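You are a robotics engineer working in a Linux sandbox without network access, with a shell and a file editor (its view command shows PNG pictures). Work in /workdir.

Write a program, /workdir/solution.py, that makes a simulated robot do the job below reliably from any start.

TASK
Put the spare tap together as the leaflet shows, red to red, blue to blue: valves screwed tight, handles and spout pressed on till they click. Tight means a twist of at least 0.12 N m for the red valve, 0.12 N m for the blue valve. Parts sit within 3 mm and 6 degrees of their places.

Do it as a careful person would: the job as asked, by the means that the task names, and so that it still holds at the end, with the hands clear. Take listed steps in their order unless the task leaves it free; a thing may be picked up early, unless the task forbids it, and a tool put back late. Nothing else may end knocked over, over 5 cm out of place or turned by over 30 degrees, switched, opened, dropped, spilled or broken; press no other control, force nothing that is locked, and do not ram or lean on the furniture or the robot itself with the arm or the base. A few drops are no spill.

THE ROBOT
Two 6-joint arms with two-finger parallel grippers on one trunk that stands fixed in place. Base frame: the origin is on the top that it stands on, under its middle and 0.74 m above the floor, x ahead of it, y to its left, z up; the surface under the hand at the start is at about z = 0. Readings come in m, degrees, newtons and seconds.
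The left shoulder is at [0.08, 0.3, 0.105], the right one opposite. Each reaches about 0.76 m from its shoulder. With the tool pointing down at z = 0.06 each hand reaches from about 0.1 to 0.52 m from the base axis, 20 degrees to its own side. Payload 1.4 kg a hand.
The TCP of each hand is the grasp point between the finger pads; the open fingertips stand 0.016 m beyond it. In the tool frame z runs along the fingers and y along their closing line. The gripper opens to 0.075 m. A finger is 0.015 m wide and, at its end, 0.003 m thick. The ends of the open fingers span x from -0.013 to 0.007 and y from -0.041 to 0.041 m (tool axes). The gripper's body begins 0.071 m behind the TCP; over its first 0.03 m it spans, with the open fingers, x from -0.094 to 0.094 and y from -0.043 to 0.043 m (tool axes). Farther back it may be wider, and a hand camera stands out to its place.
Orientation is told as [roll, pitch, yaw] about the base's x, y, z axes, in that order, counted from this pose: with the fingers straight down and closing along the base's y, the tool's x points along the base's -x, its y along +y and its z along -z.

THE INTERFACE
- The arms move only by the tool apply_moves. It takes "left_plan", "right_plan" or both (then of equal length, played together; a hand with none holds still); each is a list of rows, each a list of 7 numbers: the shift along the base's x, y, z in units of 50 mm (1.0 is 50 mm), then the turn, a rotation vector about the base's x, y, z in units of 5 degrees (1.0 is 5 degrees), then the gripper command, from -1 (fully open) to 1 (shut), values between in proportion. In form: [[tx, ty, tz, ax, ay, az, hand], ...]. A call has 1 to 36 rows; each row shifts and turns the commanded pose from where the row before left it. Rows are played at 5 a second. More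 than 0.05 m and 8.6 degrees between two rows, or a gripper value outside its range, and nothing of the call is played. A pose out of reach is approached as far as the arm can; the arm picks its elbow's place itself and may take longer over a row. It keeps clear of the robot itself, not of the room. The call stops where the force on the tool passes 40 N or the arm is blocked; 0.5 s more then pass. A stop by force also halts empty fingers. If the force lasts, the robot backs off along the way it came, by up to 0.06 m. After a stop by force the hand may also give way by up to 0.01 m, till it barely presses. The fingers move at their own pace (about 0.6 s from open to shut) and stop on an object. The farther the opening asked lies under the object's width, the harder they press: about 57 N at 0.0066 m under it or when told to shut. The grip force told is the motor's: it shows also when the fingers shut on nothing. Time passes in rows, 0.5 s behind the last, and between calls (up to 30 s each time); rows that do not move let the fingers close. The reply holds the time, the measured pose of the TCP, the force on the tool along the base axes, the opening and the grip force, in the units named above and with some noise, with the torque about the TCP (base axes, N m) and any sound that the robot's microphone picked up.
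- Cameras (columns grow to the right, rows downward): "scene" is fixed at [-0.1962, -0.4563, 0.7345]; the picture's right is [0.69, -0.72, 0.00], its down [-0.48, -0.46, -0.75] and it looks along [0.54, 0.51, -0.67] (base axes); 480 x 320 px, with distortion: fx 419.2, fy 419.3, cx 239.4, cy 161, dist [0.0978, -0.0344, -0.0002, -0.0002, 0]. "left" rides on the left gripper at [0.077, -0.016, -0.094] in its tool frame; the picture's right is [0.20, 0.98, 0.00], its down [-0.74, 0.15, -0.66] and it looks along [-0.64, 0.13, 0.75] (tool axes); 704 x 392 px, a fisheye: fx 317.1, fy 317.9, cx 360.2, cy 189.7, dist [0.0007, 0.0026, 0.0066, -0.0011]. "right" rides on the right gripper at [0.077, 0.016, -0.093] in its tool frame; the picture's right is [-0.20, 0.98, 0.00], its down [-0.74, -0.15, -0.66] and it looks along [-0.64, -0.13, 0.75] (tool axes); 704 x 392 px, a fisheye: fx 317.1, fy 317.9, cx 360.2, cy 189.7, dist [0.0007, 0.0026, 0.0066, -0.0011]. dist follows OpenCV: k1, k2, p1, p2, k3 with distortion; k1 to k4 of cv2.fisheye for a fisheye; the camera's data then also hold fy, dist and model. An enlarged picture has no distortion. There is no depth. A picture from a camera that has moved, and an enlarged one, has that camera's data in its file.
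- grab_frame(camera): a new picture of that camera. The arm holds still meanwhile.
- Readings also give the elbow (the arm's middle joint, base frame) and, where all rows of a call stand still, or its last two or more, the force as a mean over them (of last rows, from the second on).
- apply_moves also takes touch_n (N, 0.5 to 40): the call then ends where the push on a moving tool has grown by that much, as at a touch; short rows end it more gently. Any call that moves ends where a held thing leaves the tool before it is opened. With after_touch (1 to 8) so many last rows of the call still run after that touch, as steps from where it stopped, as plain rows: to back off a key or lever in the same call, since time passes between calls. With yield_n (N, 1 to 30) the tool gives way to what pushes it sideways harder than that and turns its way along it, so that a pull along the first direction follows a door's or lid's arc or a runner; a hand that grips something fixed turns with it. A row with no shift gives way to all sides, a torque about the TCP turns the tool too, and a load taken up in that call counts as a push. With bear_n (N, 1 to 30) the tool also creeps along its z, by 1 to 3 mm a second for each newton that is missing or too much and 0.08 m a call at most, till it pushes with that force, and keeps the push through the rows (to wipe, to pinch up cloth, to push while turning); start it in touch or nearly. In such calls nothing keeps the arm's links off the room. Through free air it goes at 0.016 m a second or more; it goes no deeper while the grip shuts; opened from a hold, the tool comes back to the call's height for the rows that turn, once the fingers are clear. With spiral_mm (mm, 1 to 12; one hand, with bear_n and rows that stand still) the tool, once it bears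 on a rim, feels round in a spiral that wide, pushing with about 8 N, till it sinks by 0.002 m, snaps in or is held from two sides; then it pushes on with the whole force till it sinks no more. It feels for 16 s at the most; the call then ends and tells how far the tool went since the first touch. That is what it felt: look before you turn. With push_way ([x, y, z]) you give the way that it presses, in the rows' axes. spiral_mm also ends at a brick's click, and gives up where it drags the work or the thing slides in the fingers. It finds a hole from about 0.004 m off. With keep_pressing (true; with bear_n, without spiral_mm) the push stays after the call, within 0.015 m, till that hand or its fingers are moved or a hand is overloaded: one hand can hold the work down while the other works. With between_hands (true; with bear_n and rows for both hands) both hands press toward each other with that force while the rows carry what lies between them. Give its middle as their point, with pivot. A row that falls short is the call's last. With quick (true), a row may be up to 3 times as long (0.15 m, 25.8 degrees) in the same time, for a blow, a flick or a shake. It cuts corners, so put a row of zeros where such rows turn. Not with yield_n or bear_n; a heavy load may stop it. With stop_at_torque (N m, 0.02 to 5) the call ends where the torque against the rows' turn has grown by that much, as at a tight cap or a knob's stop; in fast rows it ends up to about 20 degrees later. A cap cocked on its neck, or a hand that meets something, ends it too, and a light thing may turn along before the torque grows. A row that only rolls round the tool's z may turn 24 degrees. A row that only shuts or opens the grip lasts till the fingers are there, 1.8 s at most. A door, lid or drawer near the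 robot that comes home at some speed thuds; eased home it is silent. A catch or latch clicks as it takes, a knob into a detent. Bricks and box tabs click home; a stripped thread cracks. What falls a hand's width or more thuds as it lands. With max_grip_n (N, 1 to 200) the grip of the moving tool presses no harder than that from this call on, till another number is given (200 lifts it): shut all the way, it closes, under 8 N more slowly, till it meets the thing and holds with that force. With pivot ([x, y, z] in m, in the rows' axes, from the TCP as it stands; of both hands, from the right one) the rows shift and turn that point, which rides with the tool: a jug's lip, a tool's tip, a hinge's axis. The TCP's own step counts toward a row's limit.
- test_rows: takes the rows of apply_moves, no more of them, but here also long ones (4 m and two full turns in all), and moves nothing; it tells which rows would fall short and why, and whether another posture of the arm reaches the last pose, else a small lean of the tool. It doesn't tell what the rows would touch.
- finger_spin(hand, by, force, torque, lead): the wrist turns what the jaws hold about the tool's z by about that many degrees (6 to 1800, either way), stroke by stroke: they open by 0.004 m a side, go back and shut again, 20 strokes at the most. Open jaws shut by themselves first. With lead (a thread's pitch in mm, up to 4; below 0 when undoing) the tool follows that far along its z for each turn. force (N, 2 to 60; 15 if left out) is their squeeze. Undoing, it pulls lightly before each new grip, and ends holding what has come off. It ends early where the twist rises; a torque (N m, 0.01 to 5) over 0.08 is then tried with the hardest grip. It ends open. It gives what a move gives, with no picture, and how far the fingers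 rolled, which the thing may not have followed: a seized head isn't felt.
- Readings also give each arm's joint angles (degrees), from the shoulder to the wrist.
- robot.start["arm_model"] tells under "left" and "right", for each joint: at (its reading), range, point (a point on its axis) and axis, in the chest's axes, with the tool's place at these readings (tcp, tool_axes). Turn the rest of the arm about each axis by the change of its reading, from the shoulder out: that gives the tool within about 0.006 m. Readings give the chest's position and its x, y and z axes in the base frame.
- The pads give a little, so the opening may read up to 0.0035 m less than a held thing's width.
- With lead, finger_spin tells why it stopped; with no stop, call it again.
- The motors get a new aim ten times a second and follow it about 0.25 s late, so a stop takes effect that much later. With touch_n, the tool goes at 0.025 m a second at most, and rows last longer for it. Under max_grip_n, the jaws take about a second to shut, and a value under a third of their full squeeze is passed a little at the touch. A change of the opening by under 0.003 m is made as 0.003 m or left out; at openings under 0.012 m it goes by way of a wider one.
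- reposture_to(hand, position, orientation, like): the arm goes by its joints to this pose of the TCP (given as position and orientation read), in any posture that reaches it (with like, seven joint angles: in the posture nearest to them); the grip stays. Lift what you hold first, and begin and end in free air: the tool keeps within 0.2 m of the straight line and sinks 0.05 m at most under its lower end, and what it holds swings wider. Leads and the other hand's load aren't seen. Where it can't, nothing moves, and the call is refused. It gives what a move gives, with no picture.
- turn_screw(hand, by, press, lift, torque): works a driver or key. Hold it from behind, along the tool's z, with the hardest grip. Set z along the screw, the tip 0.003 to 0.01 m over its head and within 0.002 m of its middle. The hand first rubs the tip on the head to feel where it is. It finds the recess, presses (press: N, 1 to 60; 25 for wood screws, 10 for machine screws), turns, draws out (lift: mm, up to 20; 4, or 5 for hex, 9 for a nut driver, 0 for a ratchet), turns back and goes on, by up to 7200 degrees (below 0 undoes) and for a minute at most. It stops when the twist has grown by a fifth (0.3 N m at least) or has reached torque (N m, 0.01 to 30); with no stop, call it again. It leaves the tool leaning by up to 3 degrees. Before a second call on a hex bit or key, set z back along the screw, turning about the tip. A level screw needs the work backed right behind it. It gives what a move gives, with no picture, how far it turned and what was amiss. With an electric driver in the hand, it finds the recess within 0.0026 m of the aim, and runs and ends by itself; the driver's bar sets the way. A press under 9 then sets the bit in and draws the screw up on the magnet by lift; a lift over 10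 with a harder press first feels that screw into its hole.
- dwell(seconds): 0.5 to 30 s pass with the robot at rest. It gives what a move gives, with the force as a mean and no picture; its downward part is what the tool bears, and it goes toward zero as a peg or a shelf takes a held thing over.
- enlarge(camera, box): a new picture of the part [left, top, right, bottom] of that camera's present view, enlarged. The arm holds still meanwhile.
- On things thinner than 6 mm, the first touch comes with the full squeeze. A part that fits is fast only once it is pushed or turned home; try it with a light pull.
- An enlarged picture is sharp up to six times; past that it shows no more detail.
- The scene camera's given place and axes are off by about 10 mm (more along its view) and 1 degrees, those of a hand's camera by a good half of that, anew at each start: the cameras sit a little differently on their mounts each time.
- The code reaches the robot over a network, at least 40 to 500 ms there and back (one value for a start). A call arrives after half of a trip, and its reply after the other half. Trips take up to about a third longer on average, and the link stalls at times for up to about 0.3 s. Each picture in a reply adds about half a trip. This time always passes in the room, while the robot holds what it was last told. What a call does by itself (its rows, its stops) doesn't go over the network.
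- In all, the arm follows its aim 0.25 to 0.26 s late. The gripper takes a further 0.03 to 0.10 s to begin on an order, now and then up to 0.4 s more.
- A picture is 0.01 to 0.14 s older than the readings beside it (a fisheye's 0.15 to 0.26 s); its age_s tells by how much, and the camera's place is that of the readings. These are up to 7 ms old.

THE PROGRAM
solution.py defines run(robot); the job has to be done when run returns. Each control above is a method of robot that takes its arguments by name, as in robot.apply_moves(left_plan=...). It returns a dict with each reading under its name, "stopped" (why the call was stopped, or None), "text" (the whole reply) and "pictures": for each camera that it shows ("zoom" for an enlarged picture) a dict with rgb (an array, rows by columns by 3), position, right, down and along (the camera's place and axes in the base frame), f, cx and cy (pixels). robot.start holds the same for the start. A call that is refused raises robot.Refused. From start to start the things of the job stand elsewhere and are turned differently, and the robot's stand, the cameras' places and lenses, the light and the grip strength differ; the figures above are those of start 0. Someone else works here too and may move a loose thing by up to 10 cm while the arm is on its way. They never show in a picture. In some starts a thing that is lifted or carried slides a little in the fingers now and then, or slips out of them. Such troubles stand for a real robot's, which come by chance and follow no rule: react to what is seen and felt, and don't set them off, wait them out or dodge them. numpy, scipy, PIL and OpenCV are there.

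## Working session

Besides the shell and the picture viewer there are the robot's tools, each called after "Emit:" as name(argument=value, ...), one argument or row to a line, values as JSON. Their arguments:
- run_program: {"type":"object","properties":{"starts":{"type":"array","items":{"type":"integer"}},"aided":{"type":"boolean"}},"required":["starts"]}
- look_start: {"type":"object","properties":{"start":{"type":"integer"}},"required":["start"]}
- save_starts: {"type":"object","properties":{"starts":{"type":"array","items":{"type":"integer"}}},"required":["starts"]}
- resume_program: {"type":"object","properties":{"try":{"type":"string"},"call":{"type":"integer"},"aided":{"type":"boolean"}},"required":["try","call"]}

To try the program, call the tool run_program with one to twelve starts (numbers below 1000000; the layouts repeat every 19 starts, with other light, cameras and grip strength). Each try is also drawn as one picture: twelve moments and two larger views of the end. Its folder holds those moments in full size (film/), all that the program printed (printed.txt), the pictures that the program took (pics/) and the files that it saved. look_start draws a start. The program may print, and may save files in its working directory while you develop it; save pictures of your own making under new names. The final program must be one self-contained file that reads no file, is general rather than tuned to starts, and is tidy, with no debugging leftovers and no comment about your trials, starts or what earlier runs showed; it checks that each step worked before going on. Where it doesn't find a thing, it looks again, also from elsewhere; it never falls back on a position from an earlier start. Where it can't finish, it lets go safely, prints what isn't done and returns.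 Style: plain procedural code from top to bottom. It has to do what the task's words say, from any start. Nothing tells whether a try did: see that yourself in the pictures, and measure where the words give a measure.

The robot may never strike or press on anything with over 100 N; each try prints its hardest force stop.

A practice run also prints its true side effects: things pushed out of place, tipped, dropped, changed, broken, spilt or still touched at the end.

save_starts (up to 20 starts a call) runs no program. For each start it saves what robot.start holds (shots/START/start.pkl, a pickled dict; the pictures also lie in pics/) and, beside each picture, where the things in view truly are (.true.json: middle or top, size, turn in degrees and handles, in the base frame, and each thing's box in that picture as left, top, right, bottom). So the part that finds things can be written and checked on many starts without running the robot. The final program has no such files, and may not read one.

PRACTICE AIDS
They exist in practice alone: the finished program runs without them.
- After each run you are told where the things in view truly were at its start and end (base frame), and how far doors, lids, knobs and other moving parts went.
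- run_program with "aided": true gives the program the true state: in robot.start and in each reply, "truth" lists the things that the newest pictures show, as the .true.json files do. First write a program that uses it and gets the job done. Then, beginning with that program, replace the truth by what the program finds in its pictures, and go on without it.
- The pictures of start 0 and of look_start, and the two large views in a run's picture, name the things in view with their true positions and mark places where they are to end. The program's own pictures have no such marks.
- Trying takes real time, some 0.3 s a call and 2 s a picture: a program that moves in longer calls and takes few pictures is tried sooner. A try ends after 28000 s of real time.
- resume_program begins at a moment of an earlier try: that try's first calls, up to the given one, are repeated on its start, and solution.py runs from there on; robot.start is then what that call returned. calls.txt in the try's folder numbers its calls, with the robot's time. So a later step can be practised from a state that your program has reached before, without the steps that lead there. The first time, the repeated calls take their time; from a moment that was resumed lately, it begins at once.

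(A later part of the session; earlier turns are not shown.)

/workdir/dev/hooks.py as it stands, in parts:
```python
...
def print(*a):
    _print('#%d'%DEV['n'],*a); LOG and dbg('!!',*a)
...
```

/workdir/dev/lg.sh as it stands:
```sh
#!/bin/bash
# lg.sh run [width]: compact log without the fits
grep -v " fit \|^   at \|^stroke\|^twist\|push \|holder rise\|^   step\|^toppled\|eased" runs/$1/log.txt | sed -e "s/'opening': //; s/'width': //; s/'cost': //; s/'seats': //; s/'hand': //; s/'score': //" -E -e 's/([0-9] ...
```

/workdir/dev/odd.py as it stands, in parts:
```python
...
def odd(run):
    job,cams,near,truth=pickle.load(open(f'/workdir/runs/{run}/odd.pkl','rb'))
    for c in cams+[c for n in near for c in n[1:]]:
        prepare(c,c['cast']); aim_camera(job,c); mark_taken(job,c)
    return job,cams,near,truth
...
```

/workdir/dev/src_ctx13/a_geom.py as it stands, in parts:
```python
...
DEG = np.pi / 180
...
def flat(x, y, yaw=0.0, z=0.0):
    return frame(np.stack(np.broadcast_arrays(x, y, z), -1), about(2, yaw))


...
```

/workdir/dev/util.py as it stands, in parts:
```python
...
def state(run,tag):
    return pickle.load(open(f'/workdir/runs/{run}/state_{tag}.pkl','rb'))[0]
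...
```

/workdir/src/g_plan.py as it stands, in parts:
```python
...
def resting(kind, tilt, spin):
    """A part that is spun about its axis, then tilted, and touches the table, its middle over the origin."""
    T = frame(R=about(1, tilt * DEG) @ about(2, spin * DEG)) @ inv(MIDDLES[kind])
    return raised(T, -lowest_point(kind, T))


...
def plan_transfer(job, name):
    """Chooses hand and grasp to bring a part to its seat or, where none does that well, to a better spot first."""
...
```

```bash
cd /workdir && cat dev/t82.py; cat dev/t18.py; cat src/d_arm.py
```

```text
exec(open('dev/t18.py').read().split("if __name__")[0])
def samples(kind,count,seed=0):
    rng=np.random.default_rng(seed); out=[]
    while len(out)<count:
        s=int(rng.choice([0,1,4,5,6,7,8,9,10,11,12,13,14,15,16,17,18])); job=seen_job(s); n=rng.choice(COLOURS)+' '+kind
        if len(job['parts'])<7: continue
        for m in ORDER[:ORDER.index(n)]: job['parts'][m]=seat(job['tap'],m)
        a,b=job['parts'][n][:2,3],seat(job['tap'],n)[:2,3]
        p=a+(b-a)*rng.random()**2
        tilt,spin=KINDS[kind]['rests'][0 if kind=='valve' else rng.integers(len(KINDS[kind]['rests']))]
        rest=flat(0,0,rng.uniform(0,6.28))@resting(kind,tilt,spin); way=rng.uniform(0,6.28); way=np.array([np.cos(way),np.sin(way),0])
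        if tilt>85 and tilt<100: way=unit(np.cross(rest[:3,2],UP))*rng.choice([-1,1])
        sc=scenery(job,n)+[drum(frame(arm_base(h)),38,0,70) for h in HANDS]; B=KINDS[kind]['balls']
        d=np.arange(0,rng.exponential(0.07)+0.001,0.001); Ts=shifted(flat(*p)@rest,d[:,None]*way)
        room=room_to(sc,apply(Ts,B[:,:3]),B[:,3])
        if room[0]<0: continue
        k=np.argmax(room<0)-1 if (room<0).any() else len(d)-1
        job['parts'][n]=Ts[k]; out.append((s,job,n,tilt,room[k]))
    return out
if __name__=='__main__':
    kind=sys.argv[1]; R=[]
    for i,(s,job,n,tilt,room) in enumerate(samples(kind,int(sys.argv[2]))):
        p=plan_transfer(job,n); R.append(p['score']); T=job['parts'][n]
        if p['score']<-0.5:
            m=middle_of(n,T); print(i,s,n,tilt,'room %.0f'%(room*1e3),'score %.1f'%p['score'],'at',m[:2].round(2),'rel tap',(m-job['tap'][:3,3])[:2].round(3),'axis',T[:2,2].round(1),flush=True)
    print(kind,len(R),[(t,int((np.array(R)<t).sum())) for t in (0.2,-0.5,-1.5,-3,-6)])
exec(open('dev/env.py').read())
def true_job(s):
    job,cams,tr=pickle.load(open(f'/workdir/v/survey{s}.pkl','rb')); job['parts']={}; job['things']={}
    d={t['name']:t for t in tr}; P=lambda t,o=0:flat(*t['centre'][:2],(t['yaw']+o)*DEG)
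    for a in job['arms'].values(): a['errors'][0]=0; a['q']=np.array([-58,-38,103,82,24,111])*DEG*([1]*6 if a['hand']=='right' else [-1,1,1,1,-1,-1])
    return job
def seen_job(s):
    import os
    f=f'v/seen{s}.pkl'
    if os.path.exists(f):
        j=pickle.load(open(f,'rb'))
        for a in j['arms'].values(): a['failed']=[]; a['load']=None
        j.update(clicked=set(),on_tap=set(),fallen=set(),doubts=[])
        return j
    job,cams,tr=survey(s); job['things']=th={}; job['parts']=p={}
    th['leaflet']=find_leaflet(cams)
    for c in cams: mark_taken(job,c)
    T=find_board(job,cams,HOLDER)
    if T is not None: th['holder']=T; p['spout']=find_spout(cams,T)[0]
    T=find_board(job,cams,FILTER_BLOCK); th['kit']=flat(*T[:2,3],wrap(yaw_of(T),np.pi))
    for k in('valve','handle','shroud'):
        for i,f_ in enumerate(agreed(job,cams,k)[:2]): p[(f_['colour'] or COLOURS[i])+' '+k]=f_['T']
    for a in job['arms'].values(): a['q']=np.array([-58,-38,103,82,24,111])*DEG*([1]*6 if a['hand']=='right' else [-1,1,1,1,-1,-1])
    pickle.dump(job,open(f,'wb')); return job
if __name__=='__main__':
  for s in map(int,sys.argv[1:]) if sys.argv[1:] else sorted(SURVEYS):
    job=seen_job(s); o=[]; t0=time.time()
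    for n in [c+' '+k for k in('valve','shroud','handle') for c in COLOURS]+['spout']:
        if n not in job['parts']: o.append('missing'); continue
        txt=''
        for it in range(3):
            try: p=plan_transfer(job,n)
            except Trouble: txt+='FAIL'; break
            if 'tool' not in p: txt+='NONE'; break
            G=p['tool']; txt+='%s%+.0f%s:%.1f'%(p['hand'][0].upper(),np.arccos(-G[2,2])/DEG*np.sign(G[2,0]),'w%.0f/%.0f'%(p['width']*1e3,p['opening']*1e3) if 'valve' in n else 'z%.0f'%(G[2,3]*1e3) if n=='spout' else '',p['score'])+('' if p['to_seat'] else '>')
            job['parts'][n]=p['end']
            if p['to_seat']: break
        job['parts'][n]=seat(job['tap'],n); o.append(txt)
    print(s,' | '.join(o),'%.0fs'%(time.time()-t0),flush=True)
# ---------------------------------------------------------------- the arms

DOWN = np.diag([-1.0, 1.0, -1.0])
UPPER_ARM, FOREARM, FOREARM_BEND, WRIST_LINK = 0.264, 0.2523, 13.75 * DEG, 0.074
WRIST_TO_TCP = np.array([0.0436, 0.0, 0.1665])
# Joints: heading, shoulder, elbow, wrist pitch, wrist sway, roll.
LOWEST = np.array([-140, -60, 30, -86, -84, -116]) * DEG
HIGHEST = np.array([140, 110, 160, 87, 84, 116]) * DEG
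OPEN = 0.075


def arm_base(hand):
    return np.array([0.06, 0.3 * SIDE[hand], 0.0])


def chain(hand, q):
    """Shoulder, elbow, wrist pitch joint and tool frame for any array of postures."""
    heading, a, b, c, sway, roll = np.moveaxis(q, -1, 0)
    out = np.stack([np.cos(heading), np.sin(heading), 0 * heading], -1)

    def link(length, lean):
        return length * (out * np.sin(lean)[..., None] + UP * np.cos(lean)[..., None])

    shoulder = arm_base(hand) + 0.02 * out + 0.105 * UP
    elbow = shoulder + link(UPPER_ARM, a)
    wrist = elbow + link(FOREARM, a + b - FOREARM_BEND)
    R = about(2, heading) @ about(1, a + b + c - np.pi) @ about(0, sway) @ DOWN @ about(2, roll)
    return shoulder, elbow, wrist, frame(wrist + link(WRIST_LINK, a + b + c) + R @ WRIST_TO_TCP, R)


def forward(hand, q):
    return chain(hand, q)[3]


def inverse(hand, T):
    """Postures for any array of tool frames; the elbow comes out straight where they are too far."""
    R = T[..., :3, :3]
    W = T[..., :3, 3] - R @ WRIST_TO_TCP - arm_base(hand)
    heading = np.arctan2(W[..., 1], W[..., 0])
    A = about(2, -heading) @ R
    x, z = A[..., 0], A[..., 2]
    lean = wrap(np.arctan2(z[..., 0], z[..., 2]) - 2.0) + 2.0
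    u = np.hypot(W[..., 0], W[..., 1]) - 0.02 - WRIST_LINK * np.sin(lean)
    v = W[..., 2] - 0.105 - WRIST_LINK * np.cos(lean)
    bend = np.arccos(np.clip((u * u + v * v - UPPER_ARM ** 2 - FOREARM ** 2) / (2 * UPPER_ARM * FOREARM), -1, 1))
    a = np.arctan2(u, v) - np.arctan2(FOREARM * np.sin(bend), UPPER_ARM + FOREARM * np.cos(bend))
    x0 = -about(1, lean - np.pi)[..., 0]
    roll = np.arctan2((np.cross(x0, x) * z).sum(-1), (x0 * x).sum(-1))
    b = bend + FOREARM_BEND
    return np.stack([heading, a, b, lean - a - b, np.arcsin(np.clip(z[..., 1], -1, 1)), roll], -1)


def within_limits(q):
    return np.clip(q, LOWEST + 4 * DEG, HIGHEST - 4 * DEG)


def joint_room(q):
    return np.minimum(q - LOWEST, HIGHEST - q).min(-1)


# ---------------------------------------------------------------- keeping clear

# Balls (x, y, z, radius in mm) that fill a finger, y from its pad, and the rest of the hand.
FINGER_BALLS = np.array([
    (4.5, 1.2, 15, 1.5), (-4.5, 1.2, 15.5, 1.5), (4.5, 2, 8, 2.2), (-3, 2, 8, 2.2), (-11, 2, 8, 2.2),
    (4, 2.5, 0, 3), (-7, 2.5, 0, 3), (-18, 2.5, 0, 3), (3, 3.5, -12, 4), (-12, 3.5, -12, 4), (-27, 3.5, -12, 4),
    (0, 6, -26, 7), (-18, 6, -26, 7), (-36, 6, -26, 7), (-3, 9, -41, 10), (-26, 9, -41, 10), (-48, 9, -41, 10),
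    (-5, 12, -59, 13), (-31, 12, -59, 13), (-57, 12, -59, 13), (-83, 12, -61, 13)]) * MM
BODY_BALLS = np.array(
    [(x, y, -77, 15) for x in (-7, -44, -81) for y in (-30, 0, 30)]
    + [(-82, 0, -97, 18), (-44, 0, -100, 31), (-44, 0, -132, 33), (-44, 0, -168, 40)]) * MM
CAMERA_BALLS = np.array([(5, 3, -116, 9), (25, 6, -112, 9), (45, 10, -108, 9), (64, 13, -104, 9), (85, 17, -100, 21)]) * MM


def hand_balls(hand, gap, load=None):
    """Balls round a hand and its load, the roomier the farther they are from the grasp point."""
    finger = FINGER_BALLS + [0, gap / 2, 0, 0]
    balls = np.vstack([finger, finger * [1, -1, 1, 1], BODY_BALLS, CAMERA_BALLS * [1, -SIDE[hand], 1, 1]])
    balls[:, 3] += 0.03 * np.maximum(-balls[:, 2], 0)
    return balls if load is None else np.vstack([balls, load])


def link_balls(shoulder, elbow, wrist, tool):
    """Balls round the upper arm, the forearm and the sway motor, which stands out along its axis."""
    t = np.linspace(0, 1, 6)[:, None]
    sway = tool[..., :3, 3] - tool[..., :3, :3] @ WRIST_TO_TCP
    motor = sway + 0.06 * unit(np.cross(sway - wrist, np.cross(elbow - shoulder, wrist - elbow)))
    upper = shoulder[..., None, :] * (1 - t) + elbow[..., None, :] * t
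    fore = elbow[..., None, :] * (1 - t[1:]) + wrist[..., None, :] * t[1:]
    return (np.concatenate([upper, fore, np.stack([(wrist + motor) / 2, motor], -2)], -2),
            np.array([50, 40, 36, 36, 40, 48, 52, 48, 42, 40, 42, 38, 38]) * MM)


def block(T, half, round_by=0.0, padding=0.0):
    """An obstacle: a box, rounded about its z and padded all over; with no half width it is a cylinder."""
    return inv(T), np.array(half, float), round_by, padding, T[:3, 3], norm(half) + round_by + padding


def drum(T, radius, bottom, top):
    return block(T @ frame([0, 0, (bottom + top) / 2 * MM]), (0, 0, (top - bottom) / 2 * MM), radius * MM)


def rod(a, b, radius):
    return block(frame((a + b) / 2, swing(UP, b - a + 1e-6)), (0, 0, norm(b - a) / 2), 0.0, radius)


def room_to(blocks, X, radii):
    """The smallest distance from balls to the obstacles, for each leading index of X; 0.1 stands for far."""
    room = np.full(X.shape[:-2], 0.1)
    low, high = X.reshape(-1, 3).min(0), X.reshape(-1, 3).max(0)
    for to_local, half, round_by, padding, centre, size in blocks:
        if norm(centre - np.clip(centre, low, high)) > size + 0.08:
            continue
        d = np.abs(X @ to_local[:3, :3].T + to_local[:3, 3]) - half
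        x, y, z = d[..., 0], d[..., 1], d[..., 2]
        r = np.sqrt(np.maximum(x, 0) ** 2 + np.maximum(y, 0) ** 2) + np.minimum(np.maximum(x, y), 0) - round_by
        d = np.sqrt(np.maximum(r, 0) ** 2 + np.maximum(z, 0) ** 2) + np.minimum(np.maximum(r, z), 0)
        room = np.minimum(room, (d - radii).min(-1) - padding)
    return room


# The robot doesn't let a hand come nearer than this to the arms' feet and to the camera's pole.
SHUNNED = [rod(*(arm_base(hand) + [(0, -0.073, 0.043), (0, 0.073, 0.043)]), 0.043) for hand in HANDS] + [rod(0 * UP, 0.09 * UP, 0.056)]


def clearance(arm, q, balls, blocks, at_table=False):
    """How far a hand and its arm are from the obstacles and the table; at_table lets the fingers come down to it."""
    hand = arm["hand"]
    shoulder, elbow, wrist, T = chain(hand, q + deflection(hand, arm["errors"], q, 0))
    X = apply(T @ twist(arm["errors"][11:]), balls[:, :3])
    links, radii = link_balls(shoulder, elbow, wrist, T)
    room = np.minimum(room_to(blocks, X, balls[:, 3]), room_to(blocks, links[..., 2:, :], radii[2:]))
    room = np.minimum(room, links[..., -1, 2] - radii[-1])
    far = balls[:, 2] < -0.035
    heights = X[..., 2] - balls[:, 3]
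    room = np.minimum(room, heights[..., far].min(-1) if at_table else 0.55 * heights.min(-1))
    big = balls[:, 3] > 0.012
    gaps = norm(X[..., big, None, :] - links[..., None, :7, :], axis=-1) - balls[big, 3, None] - radii[:7]
    gaps = np.minimum(gaps.min((-1, -2)), room_to(SHUNNED, apply(forward(hand, q), balls[:, :3]), balls[:, 3]))
    return np.minimum(room, np.where(gaps > 0.01, 1.0, gaps))


def between(q0, q1, step=3 * DEG):
    return np.linspace(q0, q1, int(np.abs(q1 - q0).max() / step) + 2)


CHANCE = np.random.default_rng(0)


def find_path(arm, q0, q1, balls, blocks, margin=0.025):
    """Postures to pass through from q0 to q1: straight if that is clear, else by two growing trees."""
    hand, ends = arm["hand"], np.array([q0, q1])
    places = forward(hand, ends)[:, :3, 3]
    at_ends = clearance(arm, ends, balls, blocks)
    at_ends = np.minimum(0.75 * at_ends, at_ends - 0.002)

    def clear(a, b):
        q = between(a, b)
        away = norm(forward(hand, q)[:, None, :3, 3] - places, axis=-1)
        return (clearance(arm, q, balls, blocks) > np.minimum((at_ends + 0.12 * away).min(1), margin)).all()

    if clear(q0, q1):
        return [q0, q1]
    trees = [[[q0]], [[q1]]]
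    for tree, T in zip(trees, forward(hand, ends)):
        for q in inverse(hand, np.array([way(T, distance) for way in (raised, backed) for distance in (0.04, 0.1)])):
            if joint_room(q) > 0 and clear(tree[0][0], q):
                tree.append(tree[0] + [q])
    for trial in range(700):
        spread = min(0.15 + trial / 400, 0.8) * np.array([0.6, 1, 1, 1.2, 1, 1])
        aim = q0 + (q1 - q0) * CHANCE.random() + CHANCE.normal(size=6) * spread - np.array([0, 0.7, 0.5, 0, 0, 0]) * spread
        aim = within_limits(aim)
        reached = []
        for tree in trees:
            branch = min(tree, key=lambda b: norm(b[-1] - aim))
            for part in (1, 0.3, 0.1):
                q = branch[-1] + (aim - branch[-1]) * part
                if clear(branch[-1], q):
                    tree.append(branch + [q])
                    if part == 1:
                        reached.append(tree[-1])
                    break
        if len(reached) == 2:
            return shortened(hand, reached[0] + reached[1][-2::-1], clear)
    raise Trouble(f"no clear way for the {hand} arm")


def shortened(hand, path, clear):
    """Cuts a path's corners and pulls it taut, as far as it stays clear."""
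    def length(q):
        return norm(np.diff(q, axis=0), axis=1).sum() + 8 * norm(np.diff(forward(hand, q)[:, :3, 3], axis=0), axis=1).sum()

    short = [path[0]]
    while len(path) > 1:
        k = next(k for k in range(len(path) - 1, 0, -1) if k == 1 or clear(path[0], path[k]))
        short += [(path[0] + path[k]) / 2, path[k]]
        path = path[k:]
    for k in CHANCE.integers(1, len(short) - 1, 600):
        a, old, b = short[k - 1:k + 2]
        new = within_limits(old + ((a + b) / 2 - old) * CHANCE.random() + CHANCE.normal(size=6) * 0.1 * CHANCE.random())
        if length(np.array([a, new, b])) < length(np.array([a, old, b])) - 0.002 and clear(a, new) and clear(new, b):
            short[k] = new
    return short


def rows_through(frames, grip, pace):
    """Rows for apply_moves that lead through a close sequence of tool frames; pace is a share of the top speed, for all steps or each."""
    cost = np.array([max(norm(b[:3, 3] - a[:3, 3]) / 0.045, norm(rvec(b[:3, :3] @ a[:3, :3].T)) / (8.2 * DEG)) + 1e-6
                     for a, b in zip(frames[:-1], frames[1:])]) / pace
    total = np.r_[0, np.cumsum(cost)]
    rows, last = [], frames[0]
    for s in np.linspace(0, total[-1], int(np.ceil(total[-1])) + 1)[1:]:
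        k = min(np.searchsorted(total, s), len(cost)) - 1
        a, b, t = frames[k], frames[k + 1], (s - total[k]) / cost[k]
        T = frame(a[:3, 3] + t * (b[:3, 3] - a[:3, 3]), rot(t * rvec(b[:3, :3] @ a[:3, :3].T)) @ a[:3, :3])
        rows.append([*((T[:3, 3] - last[:3, 3]) / 0.05), *(rvec(T[:3, :3] @ last[:3, :3].T) / (5 * DEG)), grip])
        last = T
    return [[float(v) for v in row] for row in rows]
```

```bash
cd /workdir && cp -r src dev/src_ctx15; cat src/b_parts.py; cat src/h_act.py; ls runs/053_start79 | head -30; cat dev/odd.py | head -40
```

```text
TAP_BOARD = np.array([45, 135, 22.5]) * MM
TAP = ([box((0, 0, 11.75), (45, 135, 10.75)),
        lathe((0, 0, 0), [(16, 31), (16, 81)], [(16, 81), (7.55, 81)]),
        lathe((0, 0, 46.1), [(9.8, -78), (9.8, 78)], [], about(0, 90 * DEG))]
       + [lathe((x, y, 22.5), [(4.4, 0), (4.4, 1.8)], [(4.4, 1.8)]) for x in (-32, 32) for y in (-122.2, 122.2)]
       + [lathe((0, y, 0), [(27, 22.5), (27, 25.7), (23.9, 30.3), (20, 30.31), (20, 75)],
                [(27, 25.7), (23.9, 30.3), (20, 75), (10.1, 75), (20.2, 60.7), (20.2, 69.5)]) for y in (-78, 78)])
VALVE = [lathe((0, 0, 0), [(7.7, 0), (9.25, 1.5), (9.25, 5.1)], [(7.7, 0), (9.25, 1.5)]),
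         lathe((0, 0, 0), [(9.5, 5.1), (9.5, 16.1)], [(9.5, 5.1)]),
         lathe((0, 0, 0), [(13.45, 16.1), (13.45, 19.2)]),
         hexagon(11, 19.2, 34.6),
         lathe((0, 0, 0), [(9, 34.6), (9, 37.3)], [(9, 35.4), (9, 37.1)]),
         lathe((0, 0, 0), [(3.8, 37.3), (3.8, 61.2), (3, 62)], [(3.8, 61.2)])]
SHROUD = [lathe((0, 0, 0), [(19.85, 0), (19.55, 11.5), (18.55, 19), (16.5, 25.3), (5.55, 27.4)], [(19.85, 0), (15.35, 0), (16.5, 25.3), (5.55, 27.4)])]
HANDLE = ([lathe((0, 0, 0), [(12, 0), (12, 23.7), (10.95, 24.8)], [(12, 0), (5.4, 0), (12, 15.35), (12, 23.7), (10.95, 24.8)]),
           lathe((0, 0, 0), [(9.5, 24.8), (9.5, 25.9), (8.5, 26.8)], [(9.5, 24.8), (8.5, 26.8)])]
          + [lathe((0, 0, 17.4), [(4.7, 10), (4.4, 18), (5.9, 22), (5.9, 25.3), (3, 28.5)], [], about(2, turn * DEG) @ about(1, 90 * DEG))
             for turn in (0, 90, 180, 270)])
SPOUT = [lathe((0, 0, 0), [(7, -23), (7, 0)], [(7, -23)]),
         lathe((0, 0, 0), [(14.1, 0), (14.1, 6), (11.5, 8.5)], [(14.1, 0), (14.1, 6)]),
         lathe((0, 0, 0), [(8.85, 8.5), (8.85, 82.8)], []),
         bow((50, 0, 82.8), 50, 8.85),
         lathe((100, 0, 0), [(10.35, 67), (10.35, 83.8)])]
HOLDER = [box((0, 0, 13.5), (100, 40, 13.5))] + [lathe((x, 0, 26.9), [(9, 0), (9, 0.1)], [(9, 0.1)]) for x in (5, 70)]
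SHUT_HAND = [box((-6, 0, -15), (13, 13, 31)), box((-22, 0, -45), (30, 25, 15)), box((-44, 0, -100), (51, 43, 42))]
FILTER_BLOCK = [box((0, 0, 12.5), (75, 35, 12.5))]
LEAFLET = [wire([(0, -209, 4), (0, 209, 4), (150, 209, 263), (150, -209, 263), (0, -209, 4)])]


# ---------------------------------------------------------------- moving

def read_pose(reply, hand):
    R = Rotation.from_euler("xyz", reply[hand + "_orientation"], degrees=True).as_matrix()
    return frame(reply[hand + "_position"], R @ DOWN)


def new_job(robot):
    job = {"robot": robot, "arms": {}, "things": {}, "parts": {}, "at_work": None,
           "on_tap": set(), "clicked": set(), "fallen": set(), "doubts": []}
    for hand in HANDS:
        tool = read_pose(robot.start, hand)
        job["arms"][hand] = {"hand": hand, "errors": USUAL_ERRORS, "sightings": [], "q": inverse(hand, tool), "slack": np.zeros(6),
                             "mount": inv(tool) @ camera_of(robot.start["pictures"][hand])["T"], "opening": OPEN, "load": None,
                             "failed": []}
    note_readings(job, robot.start)
    return job


def note_readings(job, reply):
    for hand, arm in job["arms"].items():
        q = inverse(hand, read_pose(reply, hand))
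        arm["slack"] = np.clip(arm["slack"] + (q - arm["q"]) / max(arm["errors"][10], 0.1 * DEG), -1, 1)
        arm.update(q=q, gap=reply[hand + "_finger_gap"], force=np.array(reply[hand + "_wrist_force"]))


def note_sounds(job, reply):
    """Keeps track of whether the part at work has clicked home, or has come out again."""
    for sound in re.findall(r"\b(snap|click|pop)\b", " ".join(re.findall("heard.*", reply["text"]))):
        (job["clicked"].discard if sound == "pop" else job["clicked"].add)(job["at_work"])


def call(job, control, **arguments):
    try:
        reply = getattr(job["robot"], control)(**arguments)
    except job["robot"].Refused as refusal:
        raise Trouble(f"{control} was refused: {refusal}")
    if "left_position" in reply:
        note_readings(job, reply)
    note_sounds(job, reply)
    return reply


def tool_of(arm):
    return true_tool(arm["hand"], arm["errors"], arm["q"], arm["slack"])


def play(job, paths, pace=1.0, rest=0, **options):
    """Leads the arms through close sequences of postures."""
    plans = {}
    for hand, path in paths.items():
        arm = job["arms"][hand]
        plans[hand] = rows_through(forward(hand, np.vstack([arm["q"], path])), 1 - 2 * arm["opening"] / OPEN, pace)
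    count = max(map(len, plans.values())) + rest
    for first in range(0, count, 36):
        rows = {hand + "_plan": (plan + [[0.0] * 6 + plan[-1][6:]] * (count - len(plan)))[first:first + 36] for hand, plan in plans.items()}
        reply = call(job, "apply_moves", **rows, **options)
        if reply["stopped"]:
            return reply
    for hand, path in paths.items():
        arm = job["arms"][hand]
        for left_to_go in arm["q"] - path:
            arm["slack"] = np.where(np.abs(left_to_go) > 1.5 * DEG, np.sign(left_to_go), arm["slack"])
    return reply


def follow(job, arm, tools, pace, rest=0, **options):
    """Leads a hand through a close sequence of true tool frames, the first being where it is."""
    q = motor_posture(arm, tools)
    slack = np.clip(arm["slack"] + (q[1:] - q[0]) / (0.05 * DEG), -1, 1)
    return play(job, {arm["hand"]: q[1:] + arm["errors"][10] * slack}, pace, rest, **options)


def glide(job, arm, T, pace=0.4, rest=0, **options):
    """Moves a hand straight to where it is truly at T."""
    start = tool_of(arm)
    t = np.linspace(0, 1, int(apart(start, T) / 0.004 + norm(untwist(inv(start) @ T)[3:]) / (2 * DEG)) + 2)[:, None]
    R = rot(t * rvec(T[:3, :3] @ start[:3, :3].T)) @ start[:3, :3]
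    return follow(job, arm, frame(start[:3, 3] + t * (T[:3, 3] - start[:3, 3]), R), pace, rest, **options)


def downward(arm):
    """The way, as the motors reckon it, in which a hand truly goes straight down."""
    ends = forward(arm["hand"], motor_posture(arm, np.array([tool_of(arm), raised(tool_of(arm), -0.01)])))
    return [float(v) for v in unit(ends[1, :3, 3] - ends[0, :3, 3])]


def press(job, arm, force, rows, **options):
    """Lets a hand creep straight down till it pushes with that force."""
    still = [[0.0] * 6 + [1 - 2 * arm["opening"] / OPEN]] * rows
    return call(job, "apply_moves", **{arm["hand"] + "_plan": still}, bear_n=force, push_way=downward(arm), **options)


GIVE = np.array([0.25, 0.25, 0.35, 5.5, 5.5, 5.5]) * DEG


def bear_down(job, arm, force):
    """Winds each soft joint up by its share, so that the hand pushes down harder by that force, and no more to the side."""
    levers = (forward(arm["hand"], arm["q"] + 1e-4 * np.eye(6)) - forward(arm["hand"], arm["q"]))[:, 2, 3] / 1e-4
    return play(job, {arm["hand"]: between(arm["q"], arm["q"] - force * levers * GIVE)[1:]}, 0.12, 3)


def settle_at(job, arm, T, within=0.0007):
    """Glides to T, and again while the readings show that the hand has stopped short."""
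    for _ in range(4):
        if glide(job, arm, T, rest=2)["stopped"] or apart(tool_of(arm), T) > 0.009:
            raise Trouble(f"the {arm['hand']} hand met something")
        if apart(tool_of(arm), T) < within:
            break


def shift_load(job, arm, way):
    glide(job, arm, shifted(tool_of(arm), way), 0.3, 2)


def settle_load(job, arm, pose):
    """Brings the held part to a pose; what the sticking wrist leaves undone of a turn is made up for by a shift."""
    settle_at(job, arm, pose @ inv(arm["held"]))
    for _ in range(3):
        miss = (pose - tool_of(arm) @ arm["held"])[:3, 3]
        if norm(miss[:2]) > 0.0007:
            shift_load(job, arm, miss)


def set_opening(job, arm, opening, **options):
    arm["opening"] = min(opening, OPEN)
    return call(job, "apply_moves", **{arm["hand"] + "_plan": [[0.0] * 6 + [1 - 2 * arm["opening"] / OPEN]] * 2}, **options)


def load_balls(arm):
    if arm["load"] is None:
        return hand_balls(arm["hand"], max(arm["gap"], arm["opening"]))
    balls = KINDS[kind_of(arm["load"])]["balls"]
    return hand_balls(arm["hand"], arm["gap"], np.c_[apply(arm["held"], balls[:, :3]), balls[:, 3]])


def travel(job, arm, q):
    """Takes an arm round all known obstacles to a posture, the slower the nearer it is to them."""
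    for _ in range(2):
        blocks = obstacles(job, arm["hand"], arm["load"], job["arms"][other_hand(arm["hand"])]["q"])
        corners = find_path(arm, arm["q"], q, load_balls(arm), blocks)
        path = np.vstack([between(a, b, 2 * DEG)[1:] for a, b in zip(corners[:-1], corners[1:])])
        pace = np.interp(clearance(arm, path, load_balls(arm), blocks), (0.015, 0.06), (0.3, 0.8))
        reply = play(job, {arm["hand"]: path}, pace, 3)
        if reply["stopped"]:
            raise Trouble(f"the {arm['hand']} arm was stopped on its way: {reply['stopped']}")
        if np.abs(arm["q"] - q).max() < 4 * DEG:
            return
        dbg("travel missed", arm["q"] / DEG, q / DEG, [c / DEG for c in corners], reply[arm["hand"] + "_joint angles"])
    raise Trouble(f"the {arm['hand']} arm didn't get where it should")


def make_way(job, hand):
    """Parks the other arm, and gives this one."""
    other = job["arms"][other_hand(hand)]
    if np.abs(other["q"] - mirrored(other["hand"], PARKED)).max() > 6 * DEG:
        travel(job, other, mirrored(other["hand"], PARKED))
    return job["arms"][hand]


# ---------------------------------------------------------------- looking

def look(job, arm):
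    reply = call(job, "grab_frame", camera=arm["hand"])
    cam = prepare(camera_of(reply["pictures"][arm["hand"]]))
    cam.update({key: arm[key] for key in ("hand", "q", "slack", "gap")})
    aim_camera(job, cam)
    if "tap" in job:
        mark_taken(job, cam)
    return cam


def look_closer(job, cam, model, T):
    """An enlarged picture of a shape that is in the hand camera's present view."""
    uv = project(cam, apply(T, outline(model, apply(inv(T), cam["T"][:3, 3]), 0.004)[0]))
    size = min(np.ptp(uv, axis=0).max() + 50, 300)
    corner = np.clip((uv.min(0) + uv.max(0) - size) / 2, 0, np.array(cam["hidden"].shape[::-1]) - size)
    reply = call(job, "enlarge", camera=cam["hand"], box=[int(v) for v in np.r_[corner, corner + size]])
    zoom = camera_of(reply["pictures"]["zoom"])
    zoom = {**zoom, "rgb": cv2.resize(zoom["rgb"], None, fx=0.75, fy=0.75, interpolation=cv2.INTER_AREA),
            "f": zoom["f"] * 0.75, "c": (zoom["c"] + 0.5) * 0.75 - 0.5}
    zoom = prepare(zoom, cam["cast"])
    zoom.update({key: cam[key] for key in ("hand", "q", "slack", "gap")})
    return aim_camera(job, zoom)


def screened(job, cam, without):
    """A picture that knows which things other than one may hide what lies behind them."""
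    solids = placed(TAP, job["tap"]) if without != "tap" else []
    for name, model in (("holder", HOLDER[:1]), ("kit", FILTER_BLOCK)):
        if name in job["things"] and name != without:
            solids += placed(model, job["things"][name])
    for name, T in present_poses(job).items():
        if name != without:
            solids += placed(KINDS[kind_of(name)]["model"], T)
    other = job["arms"][other_hand(cam["hand"])]
    return {**cam, "screen": solids + placed(SHUT_HAND, tool_of(other)) * bool(other["load"])}


def refit(cam, model, T, axes, spread, reach, first=(0, 0, 0)):
    """Fits a shape that is near T; spread (mm, degrees) tells how it may have moved along and about the axes."""
    local = inv(axes) @ T
    model, spread = placed(model, local), np.array(spread) * np.repeat([MM, DEG], 3)
    fitted, quality, H = fit([cam], model, slide(cam, model, shifted(axes, first), reach)[1], spread, prior=axes)
    return fitted @ local, quality, H


def sight_tap(job, cam):
    """The tap's pose in this picture, or None; a good sighting also improves the arm's calibration."""
    view = screened(job, cam, "tap")
    if len(edges_in(view, TAP, job["tap"])[0]) < 110:
        return None
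    T, quality, H = refit(view, TAP, job["tap"], job["tap"], (10, 10, 10, 2, 2, 2), 24)
    show(view, TAP, T, quality, job["tap"], job["tap"])
    if quality < 0.45:
        return None
    note_sighting(job, cam, T, H)
    seen = inv(cam["T"]) @ T
    calibrate(job)
    return aim_camera(job, cam)["T"] @ seen


def viewpoint(arm, point, distance, blocks, unlike=(), tilts=(5, 15, 25, 35, 45)):
    """The best posture in which a hand's camera looks at a point, from another side than those in unlike, and its merit."""
    tilt, heading, roll = (v.ravel() * DEG for v in np.meshgrid(tilts, range(0, 360, 30), range(0, 360, 20)))
    R = about(2, heading) @ about(1, np.pi - tilt) @ about(2, roll)
    tools = frame(point - distance * R[..., 2], R @ about(0, -8 * DEG)) @ inv(arm["mount"])
    q = motor_posture(arm, tools)
    ok = joint_room(q) > 3 * DEG
    if not ok.any():
        return None, -9
    q, way, tilt = q[ok], -R[ok, :, 2], tilt[ok]
    room = clearance(arm, q, hand_balls(arm["hand"], OPEN), blocks)
    sight = room_to(blocks, point + way[:, None] * np.arange(0.06, distance, 0.01)[:, None], 0.0)
    merit = np.minimum(room / 0.03, 1) + np.minimum(sight / 0.03, 1) - tilt - 0.1 * np.abs(q - arm["q"]).max(1) - 9 * (room < 0.015)
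    for eye in unlike:
        merit -= 2 * np.maximum(1 - angle_between(way, eye - point) / (35 * DEG), 0)
    return q[merit.argmax()], merit.max()
calls.txt
d001_021_valve.jpg
d002_021_valve.jpg
d003_021_valve.jpg
d004_022_valve.jpg
d005_022_valve.jpg
d006_026_valve.jpg
d007_027_valve.jpg
d008_030_valve.jpg
d009_031_valve.jpg
d010_038_valve.jpg
d011_039_valve.jpg
d012_047_valve.jpg
d013_053_valve.jpg
d014_110_valve.jpg
d015_110_valve.jpg
d016_110_valve.jpg
d017_111_valve.jpg
d018_111_valve.jpg
d019_168_valve.jpg
d020_168_valve.jpg
d021_168_valve.jpg
d022_169_valve.jpg
d023_226_valve.jpg
d024_226_valve.jpg
d025_226_valve.jpg
d026_227_valve.jpg
d027_229_tap.jpg
d028_229_valve.jpg
d029_286_valve.jpg
exec(open('dev/env.py').read())
def odd(run):
    job,cams,near,truth=pickle.load(open(f'/workdir/runs/{run}/odd.pkl','rb'))
    for c in cams+[c for n in near for c in n[1:]]:
        prepare(c,c['cast']); aim_camera(job,c); mark_taken(job,c)
    return job,cams,near,truth
RUNS=sorted(d.split('/')[-2] for d in glob.glob('/workdir/runs/*/odd.pkl'))
def bright(im): return np.clip(im[:,:,::-1]*(110/max(np.median(im),40))**.6,0,255).astype(np.uint8)
def tile(ims,cols):
    ims=ims+[ims[0]*0]*(-len(ims)%cols); cv2.imwrite('/workdir/v/a.jpg',np.vstack([np.hstack(ims[i:i+cols]) for i in range(0,len(ims),cols)]))
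```

```bash
cd /workdir && dev/lg.sh 053_start79 160 | head -40; cat dev/exp6.py; ls dev/t8*.py
```

```text
holder flat/toppled 0.45 0.83
{'spout': array([ 245., -404., 34.]), 'blue valve': array([ 420., -197., 15.]), 'red valve': array([ 181., -744., 15.]), 'blue handle': array([343., 92., 0.]), 
== mark red_valve call 19 t 29.0
score 1.66
red valve {0.04, 0.02, 0.12, True, 1.66, 'right', 'to_seat': True} [-0.91 0. -0.42] [ 0.28 -0.03 0.06]
gap 0.02 0.02 [ 0.9 -1.3 1.8]
 #40 right {} F [0.5, 0.0, -0.1] gap 0.0 | heard: thud stopped in row 24 (right hand): the held thing left the tool
!! red valve: the right arm was stopped on its way: stopped in row 24 (right hand): the held thing left the tool; the commanded pose is now the measured one
likeliest red valve [0. 0. 0. 0. 0. 0. 0. 0. 0. 0. 0. 0.] [ 482.7 -356.2 14. ] [-0.99 -0.02 -0.14]
likeliest red valve [0.72 0.72 0.72 0.72 0.72 0.29 0.28 0.27 0.27 0.27 0.26 0. ] [ 670.73 -325.65 0.21] [-0.99 -0.01 -0.13]
score -9
!! red valve: no hand can get at the red valve
holder flat/toppled 0.34 0.82
!! red valve: no camera gets near enough
score -9
!! red valve: no hand can get at the red valve
holder flat/toppled 0.35 0.82
!! red valve: no camera gets near enough
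score -9
!! red valve: no hand can get at the red valve
holder flat/toppled 0.36 0.83
!! red valve: no camera gets near enough
score -9
!! red valve: no hand can get at the red valve
holder flat/toppled 0.37 0.83
!! red valve: no camera gets near enough
!! red valve: no camera gets near enough
 #289 left {} F [-2.0, -4.6, 3.1] gap 0.07 | left hand out of reach, approached as far as the arm can: row 33 (row 33: the arm would meet the robot's body; shor
 #290 left {} F [-2.2, -5.5, 2.4] gap 0.07 | left hand out of reach, approached as far as the arm can: row 1 (row 1: the arm would meet the robot's body; short 
travel missed [-84.61 -30.68 128.5 79.08 -9.77 -38.37] [-131.41 -6.39 128.55 83.97 -5.1 -23.87] [array([ 59.06, -38.07, 103.28, 82.89, -23.95, -110.22]), array(
 #291 left {} F [-1.5, -4.8, 2.0] gap 0.07 | left hand out of reach, approached as far as the arm can: row 1 (row 1: the arm would meet the robot's body; short 
travel missed [-84.61 -30.68 128.5 79.08 -9.77 -38.37] [-131.41 -6.39 128.55 83.97 -5.1 -23.87] [array([-84.61, -30.68, 128.5 , 79.08, -9.77, -38.37]), array([-
!! red valve: the left arm didn't get where it should
 #292 left {} F [-1.6, -4.9, 2.5] gap 0.07 | left hand out of reach, approached as far as the arm can: row 1 (row 1: the arm would meet the robot's body; short 
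 #293 left {} F [0.7, -6.7, 2.4] gap 0.07 | left hand out of reach, approached as far as the arm can: row 8 (row 8: the arm would meet the robot's body; short b
travel missed [-94.9 -42.29 133.66 75.67 -3.46 -77.45] [133.71 -10.14 129.44 83.22 2.43 -54.33] [array([-84.61, -30.68, 128.5 , 79.08, -9.77, -38.37]), array([ 
 #294 left {} F [1.6, -7.3, 3.4] gap 0.07 | left hand out of reach, approached as far as the arm can: row 1 (row 1: the arm would meet the robot's body; short b
 #295 left {} F [1.4, -7.5, 3.4] gap 0.07 | left hand out of reach, approached as far as the arm can: row 1 (row 1: the arm would meet the robot's body; short b
travel missed [-95.09 -42.38 133.69 75.71 -3.35 -77.94] [133.71 -10.14 129.44 83.22 2.43 -54.33] [array([-94.9 , -42.29, 133.66, 75.67, -3.46, -77.45]), array([
!! red valve: the left arm didn't get where it should


def run(robot):
    if 'BLOB' in globals():
        job,x=restore(robot,BLOB); job.setdefault('fallen',set()); job.setdefault('doubts',[])
        for a in job['arms'].values(): a.setdefault('failed',[])
    else:
        job=new_job(robot); survey(job); job['done']=[]
        dbg({k:(T[:3,3]*1e3).round() for k,T in job['parts'].items()})
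    for name in ORDER:
        if name not in job['done']:
            mark(job,name.replace(' ','_'))
            if not fit_part(job,name): print('NOT DONE',name); break
            job['done'].append(name)
    clear_hands(job)
    print('DONE',len(job['done']))
dev/t8.py
dev/t80.py
dev/t81.py
dev/t82.py
```

```bash
cd /workdir && cat dev/env.py | head -40; ls runs/053_start79/*.pkl; cat > dev/t83.py <<'E'
exec(open('dev/odd.py').read())
job=state('053_start79','red_valve')
if isinstance(job,tuple): job=job[0]
for a in job['arms'].values(): a['failed']=[]
print(job['tap'][:3,3], job['things']['leaflet'][:3,3])
n='red valve'
for (x,y) in [(0.671,-0.326),(0.663,-0.344),(0.64,-0.344),(0.62,-0.344),(0.6,-0.344),(0.64,-0.45)]:
  o=[]
  for yaw in range(0,360,30):
    job['parts'][n]=flat(x,y,yaw*DEG)@resting('valve',96,0)
    o.append('%5.1f'%plan_transfer(job,n)['score'])
  print(x,y,' '.join(o),flush=True)
E
time python3 dev/t83.py
```

```text
import glob
for f in sorted(glob.glob('/workdir/src/*.py'))+['/workdir/dev/util.py']: exec(compile(open(f).read(),f,'exec'))
runs/053_start79/dev.pkl
runs/053_start79/state_red_valve.pkl
[ 0.29 -0.11  0.  ] [ 0.47 -0.08  0.  ]
0.671 -0.326  -2.0  -9.0  -9.0  -9.0  -9.0  -9.0  -0.2  -0.0  -4.2  -9.0  -9.0  -9.0
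0.663 -0.344   0.6  -9.0  -1.2  -9.0  -9.0  -9.0   1.1  -0.0  -0.5  -9.0  -9.0  -9.0
0.64 -0.344   0.9  -0.5  -0.1  -2.6  -9.0  -9.0   1.4   1.3  -0.3  -4.0  -9.0  -9.0
0.62 -0.344   0.9   1.1   0.4  -2.0  -9.0  -1.0   1.4   1.3   0.5  -0.6  -9.0   0.1
0.6 -0.344   1.0   1.1   1.0   0.4  -3.0   0.1   1.4   1.4   0.9   0.0  -9.0   0.5
0.64 -0.45   0.8   0.5  -9.0  -0.6   0.5   1.4   1.4   0.9  -3.3  -2.5  -0.4   0.8
real	1m35.099s
user	1m35.046s
sys	0m0.104s
```

```bash
cd /workdir && grep -n "MIDDLES\s*=" -A3 src/*.py; grep -n "def on_its_side" -A5 src/*.py; grep -n "def fixtures" -A14 src/*.py; cat dev/ed.py; cat dev/exp11.py; (python3 dev/t82.py shroud 60 > /tmp/mc_shroud.txt 2>&1 &) ; (python3 dev/t82.py handle 60 > /tmp/mc_handle.txt 2>&1 &); sleep 1
```

```text
src/f_find.py:109:MIDDLES = {"valve": frame([0, 0, 0.031]), "handle": frame([0, 0, 0.014]), "shroud": frame([0, 0, 0.014]),
src/f_find.py-110-           "spout": frame([0.04, 0, 0.07])}
src/f_find.py-111-COLOURS = ("red", "blue")
src/f_find.py-112-
src/f_find.py:37:def on_its_side(x, y, yaw, lean=6 * DEG):
src/f_find.py-38-    """A valve that lies with its middle at x, y and its stem toward yaw."""
src/f_find.py-39-    return flat(x, y, yaw, 0.012) @ frame(R=about(1, 90 * DEG + lean)) @ frame([0, 0, -0.031])
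src/f_find.py-40-
src/f_find.py-41-
src/f_find.py-42-def on_table(T, z=0.0):
src/f_find.py:254:def fixtures(job):
src/f_find.py-255-    """Obstacles for the tap, the holder and the other job's kit."""
src/f_find.py-256-    things, blocks = job["things"], [block(job["tap"], TAP_BOARD)]
src/f_find.py-257-    if "holder" in things:
src/f_find.py-258-        blocks.append(block(things["holder"] @ HOLDER[0]["T"], HOLDER[0]["half"], 0.0, 0.008 * (not stands(things["holder"]))))
src/f_find.py-259-    if "kit" in things:
src/f_find.py-260-        blocks += [block(things["kit"] @ flat(*at), half) for at, half in KIT]
src/f_find.py-261-    return blocks
src/f_find.py-262-
src/f_find.py-263-
src/f_find.py-264-KIT = [((0, 0), (0.075, 0.035, 0.027)), ((-0.04, 0), (0.012, 0.012, 0.063)), ((-0.13, 0), (0.016, 0.016, 0.023)),
src/f_find.py-265-       ((0.027, -0.032, 60 * DEG), (0.046, 0.013, 0.17)), ((0.05, 0.375), (0.21, 0.3, 0.105)), ((0.25, 0.26), (0.12, 0.3, 0.27))]
src/f_find.py-266-
src/f_find.py-267-
def sub(path,*pairs):
    p='/workdir/src/'+path; s=open(p).read()
    for a,b in zip(pairs[::2],pairs[1::2]):
        assert s.count(a)==1,(s.count(a),a); s=s.replace(a,b)
    open(p,'w').write(s)


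def toss(job,name,tilt,rng,on_board=False):
    kind=kind_of(name); locate(job,name); plans=[]; p0=middle_of(name,job['parts'][name])
    for z in (.05,.07,.1,.14):
        spots=free_spots(job,'red shroud'); d=norm(spots[:,:2,3]-p0[:2],axis=1); spots=spots[d<=max(.13,np.sort(d)[60])]; spots=spots[rng.choice(len(spots),40)]
        if on_board: spots=job['tap']@flat(rng.choice([-.035,.035],40),rng.uniform(-.05,.05,40),rng.uniform(0,6.3,40),.03)
        spots=raised(spots,z+.04*(kind=='spout'))@frame(R=about(0 if kind=='spout' else 1,tilt*DEG)@about(2,-45*DEG*(kind=='handle')))@inv(MIDDLES[kind])
        for hand,arm in job['arms'].items():
            blocks=obstacles(job,hand,name)
            plans.append(best_transfer(arm,kind,KINDS[kind]['grasps'],job['parts'][name],spots,blocks,lambda g:ease(arm,(spots[:,None]@g['tool'])[...,None,:,:],g['opening'],blocks)))
        plan=max(plans,key=lambda p:p['score'])
        if plan['score']>-.5: break
    dbg('toss',name,tilt,z,plan['score'])
    if plan['score']<-3: return
    arm=grip(job,name,plan)
    if name=='spout': draw_out(job,arm)
    lift(job,arm,LIFT)
    travel(job,arm,motor_posture(arm,plan['end']@plan['tool']))
    set_opening(job,arm,OPEN); note_slip(job,arm); print('tossed',name,tilt,on_board)
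    glide(job,arm,raised(backed(tool_of(arm),.03),.03))
def run(robot):
    if 'BLOB' in globals():
        job,x=restore(robot,BLOB); todo=x['todo']; skip=True
    else:
        job=new_job(robot); survey(job); skip=False
        rng=np.random.default_rng(int(abs(job['tap'][1,3])*1e5)); t=[(95,150),(150,60),(60,150),(150,95)][rng.integers(4)]
        todo=[('spout',rng.choice([-60,60])),('red valve',20),('red shroud',t[0]),('red handle',rng.choice([65,150,150,110])),('blue shroud',t[1])]
    rng=np.random.default_rng(int(abs(job['tap'][1,3])*1e5)+len(todo))
    for k,(name,tilt) in enumerate(todo):
        try:
            if not skip: toss(job,name,tilt,rng,on_board=name!='spout' and rng.random()<(.6 if 'valve' in name else .25))
        except Trouble as e: print('toss',name,e)
        skip=False
        mark(job,'tossed_'+name.replace(' ','_'),todo=todo[k:])
        print(name,'fitted' if fit_part(job,name) else 'NOT FITTED')
    clear_hands(job)
```

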